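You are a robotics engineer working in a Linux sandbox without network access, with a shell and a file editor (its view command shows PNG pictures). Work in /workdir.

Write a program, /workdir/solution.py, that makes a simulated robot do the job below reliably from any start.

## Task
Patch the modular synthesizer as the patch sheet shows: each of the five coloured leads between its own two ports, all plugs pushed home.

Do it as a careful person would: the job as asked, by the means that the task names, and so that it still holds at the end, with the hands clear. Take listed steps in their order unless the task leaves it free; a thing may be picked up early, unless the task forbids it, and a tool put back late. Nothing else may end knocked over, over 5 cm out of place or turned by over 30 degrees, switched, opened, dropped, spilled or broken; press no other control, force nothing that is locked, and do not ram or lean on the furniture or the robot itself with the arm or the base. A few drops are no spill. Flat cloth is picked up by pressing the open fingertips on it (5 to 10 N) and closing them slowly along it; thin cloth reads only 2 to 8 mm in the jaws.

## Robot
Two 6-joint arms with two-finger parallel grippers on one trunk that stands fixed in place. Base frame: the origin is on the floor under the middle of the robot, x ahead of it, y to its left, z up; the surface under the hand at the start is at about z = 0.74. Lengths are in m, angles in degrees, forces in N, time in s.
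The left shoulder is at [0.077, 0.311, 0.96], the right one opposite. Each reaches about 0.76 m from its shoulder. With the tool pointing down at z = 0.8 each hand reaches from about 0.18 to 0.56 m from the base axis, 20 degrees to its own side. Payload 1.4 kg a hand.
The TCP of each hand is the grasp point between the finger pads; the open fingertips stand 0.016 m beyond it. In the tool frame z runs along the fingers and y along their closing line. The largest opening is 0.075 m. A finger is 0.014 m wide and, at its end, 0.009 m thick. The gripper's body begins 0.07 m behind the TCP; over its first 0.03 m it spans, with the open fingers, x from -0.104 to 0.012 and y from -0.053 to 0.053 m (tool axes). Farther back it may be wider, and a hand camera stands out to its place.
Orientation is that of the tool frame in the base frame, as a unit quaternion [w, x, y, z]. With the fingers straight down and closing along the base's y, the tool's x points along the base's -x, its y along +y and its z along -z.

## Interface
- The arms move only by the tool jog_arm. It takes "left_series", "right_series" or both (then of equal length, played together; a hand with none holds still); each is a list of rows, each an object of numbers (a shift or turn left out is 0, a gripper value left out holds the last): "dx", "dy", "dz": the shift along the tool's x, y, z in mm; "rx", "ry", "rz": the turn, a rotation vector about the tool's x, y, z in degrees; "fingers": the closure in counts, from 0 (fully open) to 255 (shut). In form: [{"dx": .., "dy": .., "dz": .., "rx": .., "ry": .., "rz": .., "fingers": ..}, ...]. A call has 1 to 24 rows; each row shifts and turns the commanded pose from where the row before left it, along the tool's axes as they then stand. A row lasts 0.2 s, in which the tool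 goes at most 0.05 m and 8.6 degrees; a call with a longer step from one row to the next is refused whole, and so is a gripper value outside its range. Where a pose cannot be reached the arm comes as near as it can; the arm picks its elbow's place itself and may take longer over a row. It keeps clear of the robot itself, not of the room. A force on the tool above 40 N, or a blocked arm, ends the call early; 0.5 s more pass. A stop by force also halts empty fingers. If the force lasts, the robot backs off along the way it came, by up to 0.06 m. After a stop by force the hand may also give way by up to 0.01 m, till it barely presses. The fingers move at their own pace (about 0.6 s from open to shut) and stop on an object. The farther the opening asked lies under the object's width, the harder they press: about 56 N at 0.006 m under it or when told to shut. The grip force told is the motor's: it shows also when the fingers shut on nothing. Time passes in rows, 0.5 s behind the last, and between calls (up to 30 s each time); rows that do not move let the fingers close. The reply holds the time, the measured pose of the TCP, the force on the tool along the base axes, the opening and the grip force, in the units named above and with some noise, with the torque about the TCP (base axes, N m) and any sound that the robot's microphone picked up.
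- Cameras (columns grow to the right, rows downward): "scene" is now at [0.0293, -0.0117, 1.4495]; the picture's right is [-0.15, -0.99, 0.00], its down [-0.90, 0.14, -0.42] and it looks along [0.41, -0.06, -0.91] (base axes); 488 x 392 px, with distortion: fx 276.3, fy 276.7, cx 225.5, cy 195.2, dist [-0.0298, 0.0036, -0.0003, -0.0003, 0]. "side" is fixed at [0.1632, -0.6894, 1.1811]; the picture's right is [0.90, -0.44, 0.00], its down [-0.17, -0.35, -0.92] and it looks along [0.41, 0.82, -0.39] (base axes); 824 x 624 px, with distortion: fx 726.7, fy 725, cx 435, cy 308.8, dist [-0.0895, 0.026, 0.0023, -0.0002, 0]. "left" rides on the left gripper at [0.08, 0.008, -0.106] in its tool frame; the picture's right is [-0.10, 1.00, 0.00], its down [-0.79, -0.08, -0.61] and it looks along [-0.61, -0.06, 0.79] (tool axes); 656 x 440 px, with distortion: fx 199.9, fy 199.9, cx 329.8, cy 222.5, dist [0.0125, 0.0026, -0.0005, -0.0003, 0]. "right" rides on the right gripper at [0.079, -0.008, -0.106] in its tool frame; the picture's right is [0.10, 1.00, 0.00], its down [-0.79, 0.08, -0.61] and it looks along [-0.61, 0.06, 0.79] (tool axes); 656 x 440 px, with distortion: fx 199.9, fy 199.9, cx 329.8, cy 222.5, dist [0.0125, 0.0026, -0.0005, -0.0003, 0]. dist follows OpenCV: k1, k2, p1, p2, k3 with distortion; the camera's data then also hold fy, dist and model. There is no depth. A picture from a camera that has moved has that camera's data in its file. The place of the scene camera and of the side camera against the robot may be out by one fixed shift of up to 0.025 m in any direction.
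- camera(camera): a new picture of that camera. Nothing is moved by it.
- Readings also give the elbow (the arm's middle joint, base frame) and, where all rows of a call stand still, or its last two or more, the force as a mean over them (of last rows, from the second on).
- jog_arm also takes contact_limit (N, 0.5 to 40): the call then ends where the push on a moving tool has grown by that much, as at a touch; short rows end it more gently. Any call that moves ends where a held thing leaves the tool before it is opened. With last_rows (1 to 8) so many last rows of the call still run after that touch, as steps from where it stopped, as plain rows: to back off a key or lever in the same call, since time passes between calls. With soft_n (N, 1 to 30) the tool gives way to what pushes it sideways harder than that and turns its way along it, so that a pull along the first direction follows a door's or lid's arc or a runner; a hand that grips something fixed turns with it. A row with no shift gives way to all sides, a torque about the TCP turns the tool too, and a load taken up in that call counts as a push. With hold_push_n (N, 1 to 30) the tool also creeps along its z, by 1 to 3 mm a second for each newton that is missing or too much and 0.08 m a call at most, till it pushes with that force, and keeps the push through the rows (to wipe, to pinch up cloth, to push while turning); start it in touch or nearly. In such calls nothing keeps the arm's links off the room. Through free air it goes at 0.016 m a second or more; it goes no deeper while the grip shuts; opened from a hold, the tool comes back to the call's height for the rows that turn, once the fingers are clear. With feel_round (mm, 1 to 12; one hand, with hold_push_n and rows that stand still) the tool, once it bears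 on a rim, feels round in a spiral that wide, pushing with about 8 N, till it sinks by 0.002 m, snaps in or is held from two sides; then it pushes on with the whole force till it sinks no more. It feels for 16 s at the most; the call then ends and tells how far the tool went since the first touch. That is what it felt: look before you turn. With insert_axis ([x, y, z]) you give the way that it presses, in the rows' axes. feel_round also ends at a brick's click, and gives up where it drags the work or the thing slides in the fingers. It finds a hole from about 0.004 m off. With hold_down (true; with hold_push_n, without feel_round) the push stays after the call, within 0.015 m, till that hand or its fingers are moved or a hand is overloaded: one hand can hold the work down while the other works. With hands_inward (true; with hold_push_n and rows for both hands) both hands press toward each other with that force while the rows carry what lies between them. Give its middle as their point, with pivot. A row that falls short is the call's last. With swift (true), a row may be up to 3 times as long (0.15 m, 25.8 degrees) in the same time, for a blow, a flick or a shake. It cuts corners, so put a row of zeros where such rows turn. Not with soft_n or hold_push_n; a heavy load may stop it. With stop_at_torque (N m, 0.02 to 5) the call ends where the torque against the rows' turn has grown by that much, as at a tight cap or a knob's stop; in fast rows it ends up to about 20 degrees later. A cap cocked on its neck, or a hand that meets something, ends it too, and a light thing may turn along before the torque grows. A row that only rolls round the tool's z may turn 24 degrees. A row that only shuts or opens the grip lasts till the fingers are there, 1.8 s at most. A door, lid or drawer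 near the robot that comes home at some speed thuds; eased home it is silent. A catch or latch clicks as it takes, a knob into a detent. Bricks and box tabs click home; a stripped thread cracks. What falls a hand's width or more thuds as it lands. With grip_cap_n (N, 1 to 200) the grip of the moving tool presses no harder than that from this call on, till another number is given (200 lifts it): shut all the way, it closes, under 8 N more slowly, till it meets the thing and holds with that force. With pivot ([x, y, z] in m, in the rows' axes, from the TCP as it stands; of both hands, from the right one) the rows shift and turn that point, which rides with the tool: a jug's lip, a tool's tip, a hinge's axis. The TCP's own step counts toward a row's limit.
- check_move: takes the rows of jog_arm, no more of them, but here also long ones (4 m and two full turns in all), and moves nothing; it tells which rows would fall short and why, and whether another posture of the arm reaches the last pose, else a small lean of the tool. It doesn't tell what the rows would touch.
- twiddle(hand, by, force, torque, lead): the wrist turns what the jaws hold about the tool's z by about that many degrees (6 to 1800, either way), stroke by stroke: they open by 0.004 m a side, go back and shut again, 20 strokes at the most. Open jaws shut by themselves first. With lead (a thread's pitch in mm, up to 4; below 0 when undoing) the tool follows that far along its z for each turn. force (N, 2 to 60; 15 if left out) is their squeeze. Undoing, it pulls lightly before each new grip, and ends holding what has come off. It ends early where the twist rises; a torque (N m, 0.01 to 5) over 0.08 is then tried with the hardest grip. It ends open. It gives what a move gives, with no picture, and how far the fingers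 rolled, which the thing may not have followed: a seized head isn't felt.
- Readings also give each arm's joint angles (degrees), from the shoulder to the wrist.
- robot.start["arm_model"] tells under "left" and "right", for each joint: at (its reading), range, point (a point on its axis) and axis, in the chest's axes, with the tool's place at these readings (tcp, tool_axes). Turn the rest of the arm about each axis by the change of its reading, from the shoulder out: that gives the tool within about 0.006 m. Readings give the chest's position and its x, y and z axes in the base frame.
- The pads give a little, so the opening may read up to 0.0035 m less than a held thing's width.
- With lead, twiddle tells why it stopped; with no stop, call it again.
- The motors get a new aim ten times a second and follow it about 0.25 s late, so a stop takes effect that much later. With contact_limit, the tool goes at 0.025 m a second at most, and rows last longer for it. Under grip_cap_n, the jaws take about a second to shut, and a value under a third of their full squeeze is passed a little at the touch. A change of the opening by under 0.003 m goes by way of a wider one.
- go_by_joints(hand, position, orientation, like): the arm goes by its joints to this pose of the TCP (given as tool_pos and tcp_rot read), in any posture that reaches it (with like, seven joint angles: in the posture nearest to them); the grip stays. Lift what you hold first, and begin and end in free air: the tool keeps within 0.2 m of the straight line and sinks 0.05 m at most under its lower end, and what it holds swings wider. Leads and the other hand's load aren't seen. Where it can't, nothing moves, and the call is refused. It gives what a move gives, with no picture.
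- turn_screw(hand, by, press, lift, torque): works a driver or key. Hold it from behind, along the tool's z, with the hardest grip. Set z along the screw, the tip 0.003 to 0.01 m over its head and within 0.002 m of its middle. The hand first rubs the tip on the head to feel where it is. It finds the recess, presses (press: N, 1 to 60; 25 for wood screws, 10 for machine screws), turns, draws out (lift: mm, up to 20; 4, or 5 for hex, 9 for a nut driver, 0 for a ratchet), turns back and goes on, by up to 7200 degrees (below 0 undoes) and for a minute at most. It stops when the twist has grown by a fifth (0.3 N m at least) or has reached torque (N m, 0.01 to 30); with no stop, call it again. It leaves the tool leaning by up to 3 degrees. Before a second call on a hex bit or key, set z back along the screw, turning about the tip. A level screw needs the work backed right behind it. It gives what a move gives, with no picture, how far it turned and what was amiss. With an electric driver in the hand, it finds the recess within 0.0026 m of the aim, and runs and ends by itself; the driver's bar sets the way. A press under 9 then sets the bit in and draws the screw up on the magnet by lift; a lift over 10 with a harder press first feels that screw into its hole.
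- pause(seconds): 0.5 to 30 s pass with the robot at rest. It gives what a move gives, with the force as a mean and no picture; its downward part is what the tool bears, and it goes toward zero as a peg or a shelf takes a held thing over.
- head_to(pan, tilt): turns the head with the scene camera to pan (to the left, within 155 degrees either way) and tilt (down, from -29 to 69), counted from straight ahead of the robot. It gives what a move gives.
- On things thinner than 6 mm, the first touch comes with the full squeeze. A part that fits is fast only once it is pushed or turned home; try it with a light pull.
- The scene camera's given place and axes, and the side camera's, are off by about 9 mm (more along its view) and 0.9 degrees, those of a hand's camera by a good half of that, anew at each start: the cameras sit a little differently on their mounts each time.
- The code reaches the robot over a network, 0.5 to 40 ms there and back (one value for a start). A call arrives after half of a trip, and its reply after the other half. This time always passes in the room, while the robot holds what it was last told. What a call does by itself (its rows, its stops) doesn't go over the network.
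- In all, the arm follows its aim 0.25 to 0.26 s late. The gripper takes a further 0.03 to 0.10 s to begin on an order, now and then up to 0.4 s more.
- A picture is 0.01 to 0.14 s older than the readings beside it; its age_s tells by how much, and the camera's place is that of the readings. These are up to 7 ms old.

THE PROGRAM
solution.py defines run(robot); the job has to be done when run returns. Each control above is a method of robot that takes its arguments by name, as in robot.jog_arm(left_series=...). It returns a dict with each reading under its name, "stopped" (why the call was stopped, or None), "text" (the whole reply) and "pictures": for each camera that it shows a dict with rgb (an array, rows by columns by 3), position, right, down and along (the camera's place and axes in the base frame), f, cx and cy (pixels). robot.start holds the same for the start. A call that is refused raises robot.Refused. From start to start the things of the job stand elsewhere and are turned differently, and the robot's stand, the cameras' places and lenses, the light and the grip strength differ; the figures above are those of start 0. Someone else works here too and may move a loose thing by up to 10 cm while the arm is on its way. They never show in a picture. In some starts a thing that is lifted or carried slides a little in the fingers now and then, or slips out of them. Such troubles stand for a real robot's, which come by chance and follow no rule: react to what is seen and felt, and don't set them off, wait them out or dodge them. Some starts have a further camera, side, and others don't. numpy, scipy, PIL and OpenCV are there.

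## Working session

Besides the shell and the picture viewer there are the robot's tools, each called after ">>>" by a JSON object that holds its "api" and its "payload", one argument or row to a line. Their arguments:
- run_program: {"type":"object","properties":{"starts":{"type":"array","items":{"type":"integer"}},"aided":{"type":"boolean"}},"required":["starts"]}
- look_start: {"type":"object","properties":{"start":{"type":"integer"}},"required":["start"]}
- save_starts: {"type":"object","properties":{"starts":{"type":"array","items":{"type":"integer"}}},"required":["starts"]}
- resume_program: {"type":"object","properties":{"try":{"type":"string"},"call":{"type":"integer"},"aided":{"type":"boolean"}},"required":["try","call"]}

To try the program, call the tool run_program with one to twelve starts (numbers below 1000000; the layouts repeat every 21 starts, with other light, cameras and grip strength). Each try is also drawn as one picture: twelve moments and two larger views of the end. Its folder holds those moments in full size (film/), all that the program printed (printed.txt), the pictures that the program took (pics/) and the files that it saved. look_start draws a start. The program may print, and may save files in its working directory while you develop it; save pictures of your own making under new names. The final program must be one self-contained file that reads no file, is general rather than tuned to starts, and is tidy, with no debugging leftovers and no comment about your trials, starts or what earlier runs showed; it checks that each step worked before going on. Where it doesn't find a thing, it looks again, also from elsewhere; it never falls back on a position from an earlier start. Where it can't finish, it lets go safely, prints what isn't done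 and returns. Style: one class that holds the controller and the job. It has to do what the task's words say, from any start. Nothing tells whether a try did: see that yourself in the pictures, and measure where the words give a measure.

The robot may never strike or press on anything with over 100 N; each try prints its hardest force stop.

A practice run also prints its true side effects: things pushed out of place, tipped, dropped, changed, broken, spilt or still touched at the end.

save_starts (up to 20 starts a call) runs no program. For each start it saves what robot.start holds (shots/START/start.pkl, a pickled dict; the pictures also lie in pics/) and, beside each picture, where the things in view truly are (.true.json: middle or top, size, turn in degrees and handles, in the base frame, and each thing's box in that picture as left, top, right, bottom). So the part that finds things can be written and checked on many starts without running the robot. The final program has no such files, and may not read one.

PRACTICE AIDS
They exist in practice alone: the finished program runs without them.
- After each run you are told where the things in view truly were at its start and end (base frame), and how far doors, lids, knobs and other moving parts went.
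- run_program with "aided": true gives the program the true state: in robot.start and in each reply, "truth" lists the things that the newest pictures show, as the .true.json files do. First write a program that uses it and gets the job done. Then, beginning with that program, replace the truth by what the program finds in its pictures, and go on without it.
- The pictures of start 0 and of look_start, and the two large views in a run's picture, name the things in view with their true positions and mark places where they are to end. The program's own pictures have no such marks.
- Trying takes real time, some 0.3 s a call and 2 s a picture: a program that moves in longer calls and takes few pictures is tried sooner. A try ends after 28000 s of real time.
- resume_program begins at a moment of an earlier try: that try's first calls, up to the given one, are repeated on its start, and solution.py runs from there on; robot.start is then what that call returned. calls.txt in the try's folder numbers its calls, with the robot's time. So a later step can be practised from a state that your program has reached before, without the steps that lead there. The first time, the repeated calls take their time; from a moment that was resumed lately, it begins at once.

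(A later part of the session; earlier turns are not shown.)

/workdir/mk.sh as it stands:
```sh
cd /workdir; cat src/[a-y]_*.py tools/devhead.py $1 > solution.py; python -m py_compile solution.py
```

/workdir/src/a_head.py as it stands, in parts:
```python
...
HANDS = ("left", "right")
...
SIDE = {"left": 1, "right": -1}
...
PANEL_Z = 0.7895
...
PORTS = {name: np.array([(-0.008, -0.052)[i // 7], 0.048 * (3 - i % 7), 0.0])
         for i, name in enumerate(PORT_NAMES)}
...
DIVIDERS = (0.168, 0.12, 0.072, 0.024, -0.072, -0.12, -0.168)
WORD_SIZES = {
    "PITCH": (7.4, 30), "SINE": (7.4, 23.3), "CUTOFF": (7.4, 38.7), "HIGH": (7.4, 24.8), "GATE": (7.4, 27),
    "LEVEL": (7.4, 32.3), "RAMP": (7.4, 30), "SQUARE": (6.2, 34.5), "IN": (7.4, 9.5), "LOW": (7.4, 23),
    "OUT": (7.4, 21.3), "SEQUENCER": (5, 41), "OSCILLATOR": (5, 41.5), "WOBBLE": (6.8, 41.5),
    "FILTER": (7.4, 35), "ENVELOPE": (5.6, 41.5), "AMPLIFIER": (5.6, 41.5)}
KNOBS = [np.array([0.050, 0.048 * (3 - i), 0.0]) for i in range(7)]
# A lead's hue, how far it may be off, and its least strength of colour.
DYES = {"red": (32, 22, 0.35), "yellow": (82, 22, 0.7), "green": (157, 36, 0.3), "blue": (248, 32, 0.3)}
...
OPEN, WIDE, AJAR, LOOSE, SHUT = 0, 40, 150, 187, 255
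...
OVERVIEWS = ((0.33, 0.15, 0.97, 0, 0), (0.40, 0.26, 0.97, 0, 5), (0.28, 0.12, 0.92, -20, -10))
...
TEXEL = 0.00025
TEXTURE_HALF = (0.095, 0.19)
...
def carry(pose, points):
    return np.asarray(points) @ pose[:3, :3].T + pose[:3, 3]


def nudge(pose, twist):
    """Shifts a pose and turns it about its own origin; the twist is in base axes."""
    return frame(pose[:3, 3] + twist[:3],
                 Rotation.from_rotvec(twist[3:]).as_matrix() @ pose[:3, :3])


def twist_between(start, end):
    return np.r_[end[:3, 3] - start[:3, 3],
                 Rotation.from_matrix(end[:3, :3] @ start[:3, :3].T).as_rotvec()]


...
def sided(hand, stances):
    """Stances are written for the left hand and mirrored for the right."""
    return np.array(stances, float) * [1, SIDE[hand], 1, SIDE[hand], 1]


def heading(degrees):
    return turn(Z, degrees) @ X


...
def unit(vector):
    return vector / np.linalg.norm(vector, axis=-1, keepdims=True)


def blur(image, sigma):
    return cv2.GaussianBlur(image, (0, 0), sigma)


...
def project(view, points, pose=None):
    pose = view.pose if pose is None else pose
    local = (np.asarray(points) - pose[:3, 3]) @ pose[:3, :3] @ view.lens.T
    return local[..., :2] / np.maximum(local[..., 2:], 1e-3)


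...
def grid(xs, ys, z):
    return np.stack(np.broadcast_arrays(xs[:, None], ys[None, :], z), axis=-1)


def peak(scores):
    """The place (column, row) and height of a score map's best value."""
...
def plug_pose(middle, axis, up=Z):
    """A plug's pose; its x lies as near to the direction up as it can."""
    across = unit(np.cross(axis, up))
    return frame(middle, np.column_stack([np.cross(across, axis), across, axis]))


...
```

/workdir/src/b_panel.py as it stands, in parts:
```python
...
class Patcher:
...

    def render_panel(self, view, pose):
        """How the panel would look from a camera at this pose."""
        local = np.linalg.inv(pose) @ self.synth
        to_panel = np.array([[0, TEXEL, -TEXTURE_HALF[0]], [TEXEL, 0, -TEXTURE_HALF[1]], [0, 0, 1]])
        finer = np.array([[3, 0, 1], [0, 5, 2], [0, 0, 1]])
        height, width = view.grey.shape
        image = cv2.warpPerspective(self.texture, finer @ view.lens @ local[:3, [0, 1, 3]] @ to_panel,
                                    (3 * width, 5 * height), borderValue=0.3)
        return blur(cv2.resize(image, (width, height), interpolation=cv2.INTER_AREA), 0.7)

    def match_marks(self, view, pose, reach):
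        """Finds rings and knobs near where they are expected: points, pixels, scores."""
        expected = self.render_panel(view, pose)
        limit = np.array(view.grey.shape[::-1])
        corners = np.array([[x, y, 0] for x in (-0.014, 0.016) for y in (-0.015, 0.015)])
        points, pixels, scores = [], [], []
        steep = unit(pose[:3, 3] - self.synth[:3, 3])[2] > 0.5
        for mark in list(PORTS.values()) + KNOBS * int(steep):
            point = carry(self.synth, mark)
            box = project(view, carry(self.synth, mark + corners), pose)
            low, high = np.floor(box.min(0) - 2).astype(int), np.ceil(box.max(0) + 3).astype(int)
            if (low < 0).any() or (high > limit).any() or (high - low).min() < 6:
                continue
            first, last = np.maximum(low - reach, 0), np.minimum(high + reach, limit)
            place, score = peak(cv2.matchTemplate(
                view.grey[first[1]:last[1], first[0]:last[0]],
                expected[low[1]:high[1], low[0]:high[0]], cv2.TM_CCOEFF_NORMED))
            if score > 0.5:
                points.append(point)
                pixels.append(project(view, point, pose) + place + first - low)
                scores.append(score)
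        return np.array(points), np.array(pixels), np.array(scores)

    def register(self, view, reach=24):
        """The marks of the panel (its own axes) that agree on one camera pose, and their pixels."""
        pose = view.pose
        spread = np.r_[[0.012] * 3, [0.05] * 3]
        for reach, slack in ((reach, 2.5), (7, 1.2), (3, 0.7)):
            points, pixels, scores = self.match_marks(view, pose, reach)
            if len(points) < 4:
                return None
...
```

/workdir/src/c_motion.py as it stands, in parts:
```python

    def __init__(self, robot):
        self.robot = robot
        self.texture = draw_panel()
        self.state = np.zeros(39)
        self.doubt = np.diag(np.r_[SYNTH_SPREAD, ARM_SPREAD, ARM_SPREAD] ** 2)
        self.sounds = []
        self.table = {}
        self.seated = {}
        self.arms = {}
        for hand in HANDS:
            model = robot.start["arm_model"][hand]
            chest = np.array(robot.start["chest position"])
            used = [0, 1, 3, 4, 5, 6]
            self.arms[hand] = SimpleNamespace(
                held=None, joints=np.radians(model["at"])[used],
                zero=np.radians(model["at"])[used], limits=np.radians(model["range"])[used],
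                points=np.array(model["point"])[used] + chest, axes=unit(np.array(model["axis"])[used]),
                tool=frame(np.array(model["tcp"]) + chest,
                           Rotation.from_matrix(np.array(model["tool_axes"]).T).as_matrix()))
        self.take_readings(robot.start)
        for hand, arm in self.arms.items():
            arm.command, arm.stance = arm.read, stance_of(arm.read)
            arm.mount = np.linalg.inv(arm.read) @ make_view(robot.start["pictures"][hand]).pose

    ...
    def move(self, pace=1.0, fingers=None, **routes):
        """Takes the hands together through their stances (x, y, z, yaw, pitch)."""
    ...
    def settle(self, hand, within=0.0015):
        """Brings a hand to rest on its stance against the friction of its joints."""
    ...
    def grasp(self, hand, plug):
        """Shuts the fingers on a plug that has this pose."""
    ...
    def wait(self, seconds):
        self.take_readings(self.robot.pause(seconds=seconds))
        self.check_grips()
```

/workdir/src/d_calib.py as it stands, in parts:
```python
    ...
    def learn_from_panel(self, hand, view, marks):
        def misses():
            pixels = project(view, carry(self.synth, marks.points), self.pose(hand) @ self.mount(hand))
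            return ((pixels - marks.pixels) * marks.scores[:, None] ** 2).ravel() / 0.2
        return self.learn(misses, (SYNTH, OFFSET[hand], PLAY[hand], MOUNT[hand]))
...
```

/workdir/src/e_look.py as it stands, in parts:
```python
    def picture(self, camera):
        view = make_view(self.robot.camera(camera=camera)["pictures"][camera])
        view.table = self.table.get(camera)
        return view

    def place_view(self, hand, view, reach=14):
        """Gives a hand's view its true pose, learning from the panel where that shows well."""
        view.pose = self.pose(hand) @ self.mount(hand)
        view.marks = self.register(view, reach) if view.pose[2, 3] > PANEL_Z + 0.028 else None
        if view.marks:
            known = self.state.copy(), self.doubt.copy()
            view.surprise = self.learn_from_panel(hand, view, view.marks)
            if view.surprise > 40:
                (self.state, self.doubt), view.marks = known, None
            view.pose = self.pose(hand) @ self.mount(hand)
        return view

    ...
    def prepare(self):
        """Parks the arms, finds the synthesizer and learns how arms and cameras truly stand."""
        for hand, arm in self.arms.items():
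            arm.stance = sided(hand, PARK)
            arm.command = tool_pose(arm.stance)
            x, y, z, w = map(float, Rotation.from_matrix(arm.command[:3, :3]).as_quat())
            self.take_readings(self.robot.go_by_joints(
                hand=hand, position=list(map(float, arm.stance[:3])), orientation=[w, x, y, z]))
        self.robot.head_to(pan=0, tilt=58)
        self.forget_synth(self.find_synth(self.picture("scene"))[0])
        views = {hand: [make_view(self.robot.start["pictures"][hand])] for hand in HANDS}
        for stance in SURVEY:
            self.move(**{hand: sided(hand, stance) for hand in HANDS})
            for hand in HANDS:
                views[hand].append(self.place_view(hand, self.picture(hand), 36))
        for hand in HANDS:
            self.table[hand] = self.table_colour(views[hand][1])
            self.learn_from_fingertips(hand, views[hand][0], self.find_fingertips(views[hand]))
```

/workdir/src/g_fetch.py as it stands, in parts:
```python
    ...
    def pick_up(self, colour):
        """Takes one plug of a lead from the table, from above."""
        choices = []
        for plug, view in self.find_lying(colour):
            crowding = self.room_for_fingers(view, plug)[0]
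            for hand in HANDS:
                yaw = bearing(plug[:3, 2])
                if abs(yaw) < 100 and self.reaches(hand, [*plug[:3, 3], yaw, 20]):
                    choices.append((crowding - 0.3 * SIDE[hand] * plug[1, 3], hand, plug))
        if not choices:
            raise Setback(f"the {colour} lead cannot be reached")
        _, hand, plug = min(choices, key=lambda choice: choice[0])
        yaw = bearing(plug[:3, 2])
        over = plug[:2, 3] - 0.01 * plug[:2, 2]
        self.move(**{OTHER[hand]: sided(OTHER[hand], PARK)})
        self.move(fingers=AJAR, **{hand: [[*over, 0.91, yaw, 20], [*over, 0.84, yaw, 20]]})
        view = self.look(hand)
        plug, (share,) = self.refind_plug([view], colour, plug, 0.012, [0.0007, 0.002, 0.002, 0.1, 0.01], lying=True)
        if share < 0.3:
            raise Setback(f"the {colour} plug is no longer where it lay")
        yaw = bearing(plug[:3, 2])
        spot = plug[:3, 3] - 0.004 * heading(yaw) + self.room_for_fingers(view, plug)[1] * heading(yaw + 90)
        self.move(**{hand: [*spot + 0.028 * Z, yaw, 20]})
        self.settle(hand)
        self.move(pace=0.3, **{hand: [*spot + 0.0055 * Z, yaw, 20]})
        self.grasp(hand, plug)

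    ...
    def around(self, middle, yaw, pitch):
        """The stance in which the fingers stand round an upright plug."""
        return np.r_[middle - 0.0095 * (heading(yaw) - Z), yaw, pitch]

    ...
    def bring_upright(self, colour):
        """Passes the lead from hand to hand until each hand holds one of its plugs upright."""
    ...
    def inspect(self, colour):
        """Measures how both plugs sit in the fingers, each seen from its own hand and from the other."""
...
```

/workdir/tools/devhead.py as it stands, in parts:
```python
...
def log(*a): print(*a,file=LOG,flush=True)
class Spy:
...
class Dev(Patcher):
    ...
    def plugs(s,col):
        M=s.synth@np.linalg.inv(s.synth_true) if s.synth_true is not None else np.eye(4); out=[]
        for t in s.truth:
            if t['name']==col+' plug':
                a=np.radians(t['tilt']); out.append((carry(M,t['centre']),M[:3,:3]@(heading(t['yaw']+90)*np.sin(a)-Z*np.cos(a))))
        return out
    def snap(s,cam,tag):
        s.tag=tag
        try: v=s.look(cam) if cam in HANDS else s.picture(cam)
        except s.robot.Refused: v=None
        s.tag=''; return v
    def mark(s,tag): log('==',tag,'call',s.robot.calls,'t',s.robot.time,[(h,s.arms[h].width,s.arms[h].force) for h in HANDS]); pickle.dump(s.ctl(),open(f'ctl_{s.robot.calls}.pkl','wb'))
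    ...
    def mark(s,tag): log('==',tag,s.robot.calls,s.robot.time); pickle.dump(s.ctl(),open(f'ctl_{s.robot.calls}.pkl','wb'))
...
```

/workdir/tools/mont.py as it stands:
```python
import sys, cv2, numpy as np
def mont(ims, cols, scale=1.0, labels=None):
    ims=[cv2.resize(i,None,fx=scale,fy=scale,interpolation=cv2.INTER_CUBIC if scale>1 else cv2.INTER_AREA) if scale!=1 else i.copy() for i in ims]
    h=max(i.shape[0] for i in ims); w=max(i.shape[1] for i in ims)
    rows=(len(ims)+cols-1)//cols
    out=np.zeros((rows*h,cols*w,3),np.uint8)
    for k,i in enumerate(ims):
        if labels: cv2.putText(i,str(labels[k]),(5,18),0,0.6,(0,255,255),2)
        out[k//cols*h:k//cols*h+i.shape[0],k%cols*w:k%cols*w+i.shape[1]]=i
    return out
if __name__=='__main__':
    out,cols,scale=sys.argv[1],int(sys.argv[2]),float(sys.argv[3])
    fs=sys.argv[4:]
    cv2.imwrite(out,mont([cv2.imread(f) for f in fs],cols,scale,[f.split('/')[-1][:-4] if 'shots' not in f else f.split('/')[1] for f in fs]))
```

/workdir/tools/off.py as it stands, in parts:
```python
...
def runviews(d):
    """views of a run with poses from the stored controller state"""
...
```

View /workdir/v/a.png

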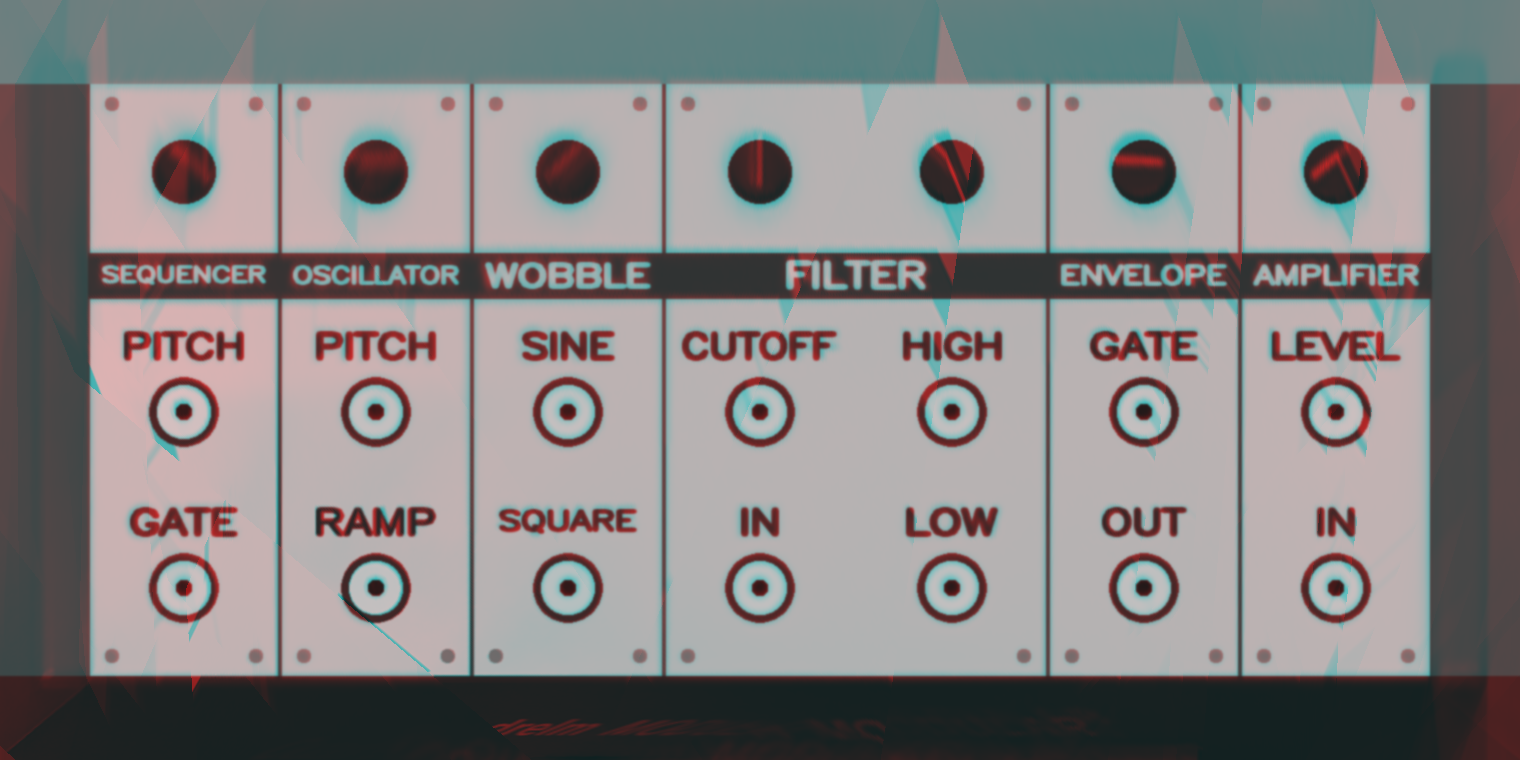

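```bash
cd /workdir && python - <<'E'
s=open('src/a_head.py').read()
s=s.replace('''# A lead's hue''','''# Patches of the panel that fix a camera's place: x, y, half their length and width, and their own error.
MARKS = np.array(
    [(x, y, 0.0105, 0.0105, 0.0001) for x, y, _ in PORTS.values()]
    + [(x + 0.0165, y, 0.0055, WORD_SIZES[name.split()[1]][1] / 2000 + 0.002, 0.0004) for name, (x, y, _) in PORTS.items()]
    + [(-0.071, y, 0.006, 0.01, 0.0002) for y in DIVIDERS] + [(0.026, y, 0.01, 0.01, 0.0003) for y in DIVIDERS[1:-1]])
# A lead's hue''')
open('src/a_head.py','w').write(s)
s=open('src/b_panel.py').read()
i=s.index('    def render_panel'); j=s.index('    def __init__') if '    def __init__' in s else len(s)
s=s[:i]+'''    def render_panel(self, view, pose):
        """How the panel would look from a camera at this pose."""
        local = np.linalg.inv(pose) @ self.synth
        x, y = TEXEL / 2 - np.array(TEXTURE_HALF)
        to_panel = np.array([[0, TEXEL, x], [TEXEL, 0, y], [0, 0, 1]])
        finer = np.array([[3, 0, 1], [0, 5, 2], [0, 0, 1]])
        height, width = view.grey.shape
        image = cv2.warpPerspective(self.texture, finer @ view.lens @ local[:3, [0, 1, 3]] @ to_panel,
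                                    (3 * width, 5 * height), borderValue=0.3)
        return blur(cv2.resize(image, (width, height), interpolation=cv2.INTER_AREA), 0.7)

    def match_marks(self, view, pose, reach):
        """Finds the panel's marks within about reach of their places: points, pixels, and errors in pixels."""
        expected = self.render_panel(view, pose)
        limit = np.array(view.grey.shape[::-1])
        covered = [tuple(PORTS[port][:2]) for port in self.seated]
        found = []
        for x, y, length, width, error in MARKS:
            point = carry(self.synth, (x, y, 0))
            box = project(view, carry(self.synth, grid(x + np.array([-length, length]), y + np.array([-width, width]), 0.0)), pose)
            low, high = np.floor(box.min((0, 1)) - 3).astype(int), np.ceil(box.max((0, 1)) + 4).astype(int)
            if (x, y) in covered or (low < 0).any() or (high > limit).any() or (high - low).min() < 10:
                continue
            scale = view.lens[0, 0] / ((point - pose[:3, 3]) @ pose[:3, 2])
            margin = int(2 + reach * (scale + 500))
            first, last = np.maximum(low - margin, 0), np.minimum(high + margin, limit)
            place, score = peak(cv2.matchTemplate(
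                view.grey[first[1]:last[1], first[0]:last[0]],
                expected[low[1]:high[1], low[0]:high[0]], cv2.TM_CCOEFF_NORMED))
            if score > 0.55:
                found.append([*point, *project(view, point, pose) + place + first - low,
                              np.hypot(0.2, scale * error) / score ** 2])
        found = np.reshape(found, (-1, 6))
        return found[:, :3], found[:, 3:5], found[:, 5]

    def register(self, view, reach):
        """The marks of the panel (its own axes) that agree on one camera pose, with their pixels and errors."""
        pose = view.pose
        spread = np.r_[[0.012] * 3, [0.05] * 3]
        for reach, slack in ((reach, 7), (0.004, 3.5), (0.001, 2.5)):
            points, pixels, errors = self.match_marks(view, pose, reach)
            if len(points) < 4:
                return None

            def misses(x):
                return (project(view, points, nudge(pose, x * spread)) - pixels) / errors[:, None]
            now = misses(np.zeros(6))
            slopes = np.stack([(misses(1e-3 * d) - now) * 1e3 for d in np.eye(6)], axis=-1)
            triples = np.array(list(combinations(range(len(points)), 3)))
            a, b = slopes[triples].reshape(-1, 6, 6), -now[triples].reshape(-1, 6, 1)
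            guesses = np.linalg.solve(a.transpose(0, 2, 1) @ a + 2 * np.eye(6), a.transpose(0, 2, 1) @ b)[..., 0]
            gaps = np.linalg.norm(np.einsum("nij,gj->gni", slopes, guesses) + now, axis=-1)
            votes = np.maximum(1 - (gaps / slack) ** 2, 0).sum(1) - 0.1 * (guesses ** 2).sum(1)
            good = gaps[votes.argmax()] < slack
            offset = twist_between(view.pose, pose) / spread
            pose = nudge(pose, spread * least_squares(lambda x: np.r_[misses(x)[good].ravel(), 0.7 * (x + offset)],
                                                      guesses[votes.argmax()], loss="soft_l1").x)
        good = np.linalg.norm(misses(np.zeros(6)), axis=1) < 2.5
        if good.sum() < 6:
            return None
        return SimpleNamespace(points=carry(np.linalg.inv(self.synth), points[good]), pixels=pixels[good],
                               errors=errors[good], pose=pose)
'''+s[j:]
open('src/b_panel.py','w').write(s)
s=open('src/d_calib.py').read()
s=s.replace("return ((pixels - marks.pixels) * marks.scores[:, None] ** 2).ravel() / 0.2","return ((pixels - marks.pixels) / marks.errors[:, None]).ravel()")
open('src/d_calib.py','w').write(s)
s=open('src/e_look.py').read()
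s=s.replace("reach=14","reach=0.012").replace("self.picture(hand), 36)","self.picture(hand), 0.025)")
open('src/e_look.py','w').write(s)
E
cat > /tmp/r1.py <<'E'
exec(open('/workdir/tools/off.py').read())
rng=np.random.default_rng(0)
for run in sys.argv[1:]:
  out=[]
  for v in runviews('runs/'+run):
    if v.cam not in HANDS: continue
    s=v.s; t=time.time(); m=s.register(v,.012); dt=time.time()-t; p0=v.pose
    if not m: out.append(f'{v.name[:5]} h{(v.pose[2,3]-PANEL_Z)*1000:.0f} None'); continue
    ok=0
    for k in range(3):
        v.pose=nudge(m.pose,np.r_[unit(rng.normal(size=3))*.009,unit(rng.normal(size=3))*.02]); m2=s.register(v,.012)
        ok+= 0 if not m2 else 1 if np.linalg.norm(twist_between(m.pose,m2.pose)[:3])<.002 else 10
    out.append(f'{v.name[:5]} h{(p0[2,3]-PANEL_Z)*1000:.0f} n{len(m.points)} d{np.linalg.norm(twist_between(p0,m.pose)[:3])*1000:.1f} ok{ok}')
  print(run,round(dt,2),' | '.join(out))
E
time python /tmp/r1.py 029_start5 029_start8
```

```text
029_start5 0.32 001_l h290 n38 d3.0 ok3 | 002_r h279 n35 d1.4 ok3 | 003_l h104 n38 d9.6 ok3 | 004_r h108 n40 d2.0 ok12 | 005_l h151 n39 d0.5 ok3 | 006_r h147 n39 d0.8 ok3 | 008_l h298 n21 d3.5 ok3 | 009_r h283 n21 d3.5 ok3 | 010_r h125 n23 d2.0 ok3 | 011_l h177 n34 d2.8 ok3 | 012_l h178 n38 d2.9 ok3 | 013_l h70 n32 d1.6 ok3 | 014_r h164 n33 d0.8 ok3 | 015_r h162 n36 d1.4 ok3 | 016_r h166 n34 d1.1 ok3 | 017_r h161 n35 d1.5 ok3 | 018_r h35 n32 d1.1 ok3 | 019_l h81 n38 d2.2 ok3 | 020_r h86 n40 d1.3 ok3 | 021_l h48 n36 d0.5 ok3 | 024_r h60 n18 d6.8 ok3 | 025_r h54 n19 d7.4 ok3 | 026_r h54 n19 d7.7 ok3
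029_start8 0.31 001_l h279 n29 d2.3 ok12 | 002_r h279 n33 d0.5 ok3 | 003_l h112 n38 d1.5 ok12 | 004_r h102 n40 d0.8 ok3 | 005_l h145 n35 d1.4 ok3 | 006_r h137 n38 d0.3 ok3 | 008_l h279 n15 d2.4 ok3 | 009_r h283 n26 d2.5 ok3 | 010_r h121 n18 d0.8 ok3 | 011_l h178 n38 d0.6 ok3 | 012_l h177 n36 d1.4 ok3 | 013_l h69 n39 d1.1 ok3 | 014_r h157 n28 d1.3 ok3 | 015_r h154 n37 d1.4 ok3 | 016_r h26 n28 d2.9 ok12 | 017_l h91 n39 d1.1 ok3 | 018_r h75 n39 d1.0 ok3 | 019_l h48 n20 d1.0 ok3 | 020_l h37 n21 d1.4 ok3 | 023_r h47 n33 d0.2 ok3
real	2m30.954s
user	2m45.813s
sys	0m2.047s
```

```bash
cd /workdir
for r in $(ls runs | cut -c1-3 | uniq | tail -14); do d=$(ls -d runs/${r}_* | head -1); echo $r $(ls -d runs/${r}_* | sed 's/.*start//' | tr '\n' ' ') : $(ls $d | grep png | sed 's/.png//' | head -24 | tr '\n' ' ' | cut -c1-260); done; du -sh runs; df -h /workdir | tail -1
```

```text
016 1 : 000_side_a 001_side_b 002_side_c 003_side_d 004_side_e 005_right_e 006_left_e film
017 13 14 : 000_scene_ 001_left_park 002_left_ 003_left_ 004_left_ 005_left_ 006_left_ 007_left_ 008_left_ 009_left_port 010_left_port 011_left_port 012_left_port 013_left_port 014_left_port 015_left_port 016_left_port 017_right_park 018_right_ 019_right_ 020_right_ 021_r
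018 1 : film
019 0 1 : 000_scene_4 001_left_6 002_right_7 003_left_9 004_right_10 005_left_12 006_right_13 007_scene_all 008_right_over 009_right_low 010_side_hang 011_left_far 012_left_near 013_left_round 014_left_held 015_side_took 016_side_swapped 017_scene_swapped 018_side_let 0
020 1 : 100_left_a 101_right_a 102_right_watch 103_side_watch 104_left_hover 105_left_home 106_left_out 107_left_hover 108_left_out 109_left_hover 110_left_out 111_left_hover 112_left_out 113_left_hover 114_left_out film
021 1 : 100_left_a 101_right_a 102_right_watch 103_side_watch 104_left_hover 105_left_out 106_left_hover 107_left_out 108_left_hover 109_left_out 110_left_hover 111_left_home 112_left_out 113_left_hover 114_left_home 115_left_out film
022 0 1 2 3 4 8 : 000_scene_4 001_left_6 002_right_7 003_left_9 004_right_10 005_left_12 006_right_13 007_scene_all 008_right_high 009_right_over 010_right_low 011_left_far 012_left_near 013_left_round 014_side_swapped 015_right_far 016_right_near 017_right_round 018_side_took2
023 3 : film
024 0 1 2 3 4 : 000_scene_4 001_left_6 002_right_7 003_left_9 004_right_10 005_left_12 006_right_13 007_scene_all 008_right_high 009_right_over 010_right_low 011_left_far 012_left_near 013_left_round 014_side_swapped 015_right_far 016_right_near 017_right_round 018_side_took2
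025 1 : 100_left_a 101_right_a 102_left_hover 103_right_watch 104_left_hover 105_right_watch 106_left_hover 107_right_watch 108_left_hover 109_right_watch 110_left_hover 111_right_watch 112_left_hover 113_right_watch film
026 1 : 100_left_a 101_right_a 102_left_hover film
027 1 : 100_left_a 101_right_a 102_left_hover 103_left_hover 104_left_hover 105_left_hover film
028 1 : 100_left_a 101_right_a 102_left_hover 103_left_hover 104_left_hover 105_left_hover 106_left_hover 107_left_hover film
029 13 5 6 7 8 9 : 000_scene_4 001_left_6 002_right_7 003_left_9 004_right_10 005_left_12 006_right_13 007_scene_all 008_left_overview 009_right_overview 010_right_20 011_left_29 012_left_31 013_left_33 014_right_42 015_right_44 016_right_46 017_right_50 018_right_52 019_right_5
779M	runs
/dev/vda        252G  2.3G   79G   3% /
```

```bash
cd /workdir && sed -i 's/self.move(pace=0.3, \*\*{hand: \[\*spot + 0.0055 \* Z, yaw, 20\]})/self.move(pace=0.07, **{hand: [*spot + 0.006 * Z, yaw, 20]})/' src/g_fetch.py && cat > e10.py <<'E'
class Data(Dev):
    def true_plugs(s,col): return [plug_pose(c,a,Z if abs(a[2])<.6 else X) for c,a in s.plugs(col)]
    def find_lying(s,col):
        for k,stance in enumerate(OVERVIEWS):
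            s.move(fingers=OPEN, **{hand: sided(hand, stance) for hand in HANDS})
            vs=[s.snap(h,f'over{k}') for h in HANDS]
            if k==0: v0=vs; pl=s.true_plugs(col) or s.pl
        return [(p,v0[int(p[1,3]<0)]) for p in pl]
    def take_hanging(s,hand,col,guess):
        side=SIDE[hand]; yaw=-52*side; s.hangs=s.__dict__.get('hangs',0)+1
        for k,(b,p,d,u) in enumerate(((-80,40,.08,.085),(-80,55,.06,.045),(-30,55,.06,.045),(-35,40,.08,.085),(-52,60,.07,.0095))):
            st=[*guess-d*heading(b*side)+u*Z,b*side,p]
            s.move(fingers=WIDE,**{hand:st})
            if k==0: s.wait(2)
            s.snap(hand,f'hang{s.hangs}{k}'); c=min(s.plugs(col),key=lambda p:p[0][2]); log('true',k,((c[0]-guess)*1000).round(),round(np.degrees(np.arccos(-c[1][2]))))
        plug=plug_pose(c[0],-Z,heading(yaw))
        s.move(pace=.7,**{hand:[s.around(c[0]-.06*heading(yaw),yaw,60),s.around(c[0],yaw,60)]})
        s.snap(hand,f'round{s.hangs}'); c=min(s.plugs(col),key=lambda p:p[0][2]); plug=plug_pose(c[0],-Z,heading(yaw))
        s.arms[hand].stance=s.around(c[0],yaw,60); s.settle(hand); s.grasp(hand,plug)
def run(robot):
    import traceback
    try:
        s=Data(Spy(robot)); s.prepare(); s.mark('prepared'); s.snap('scene','all'); s.pl=s.true_plugs('white')
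        s.pick_up('white'); s.bring_upright('white'); s.tag='inspect'; s.inspect('white')
    except Exception: log(traceback.format_exc()[-400:])
E
sh mk.sh e10.py
```

```text
(no output)
```

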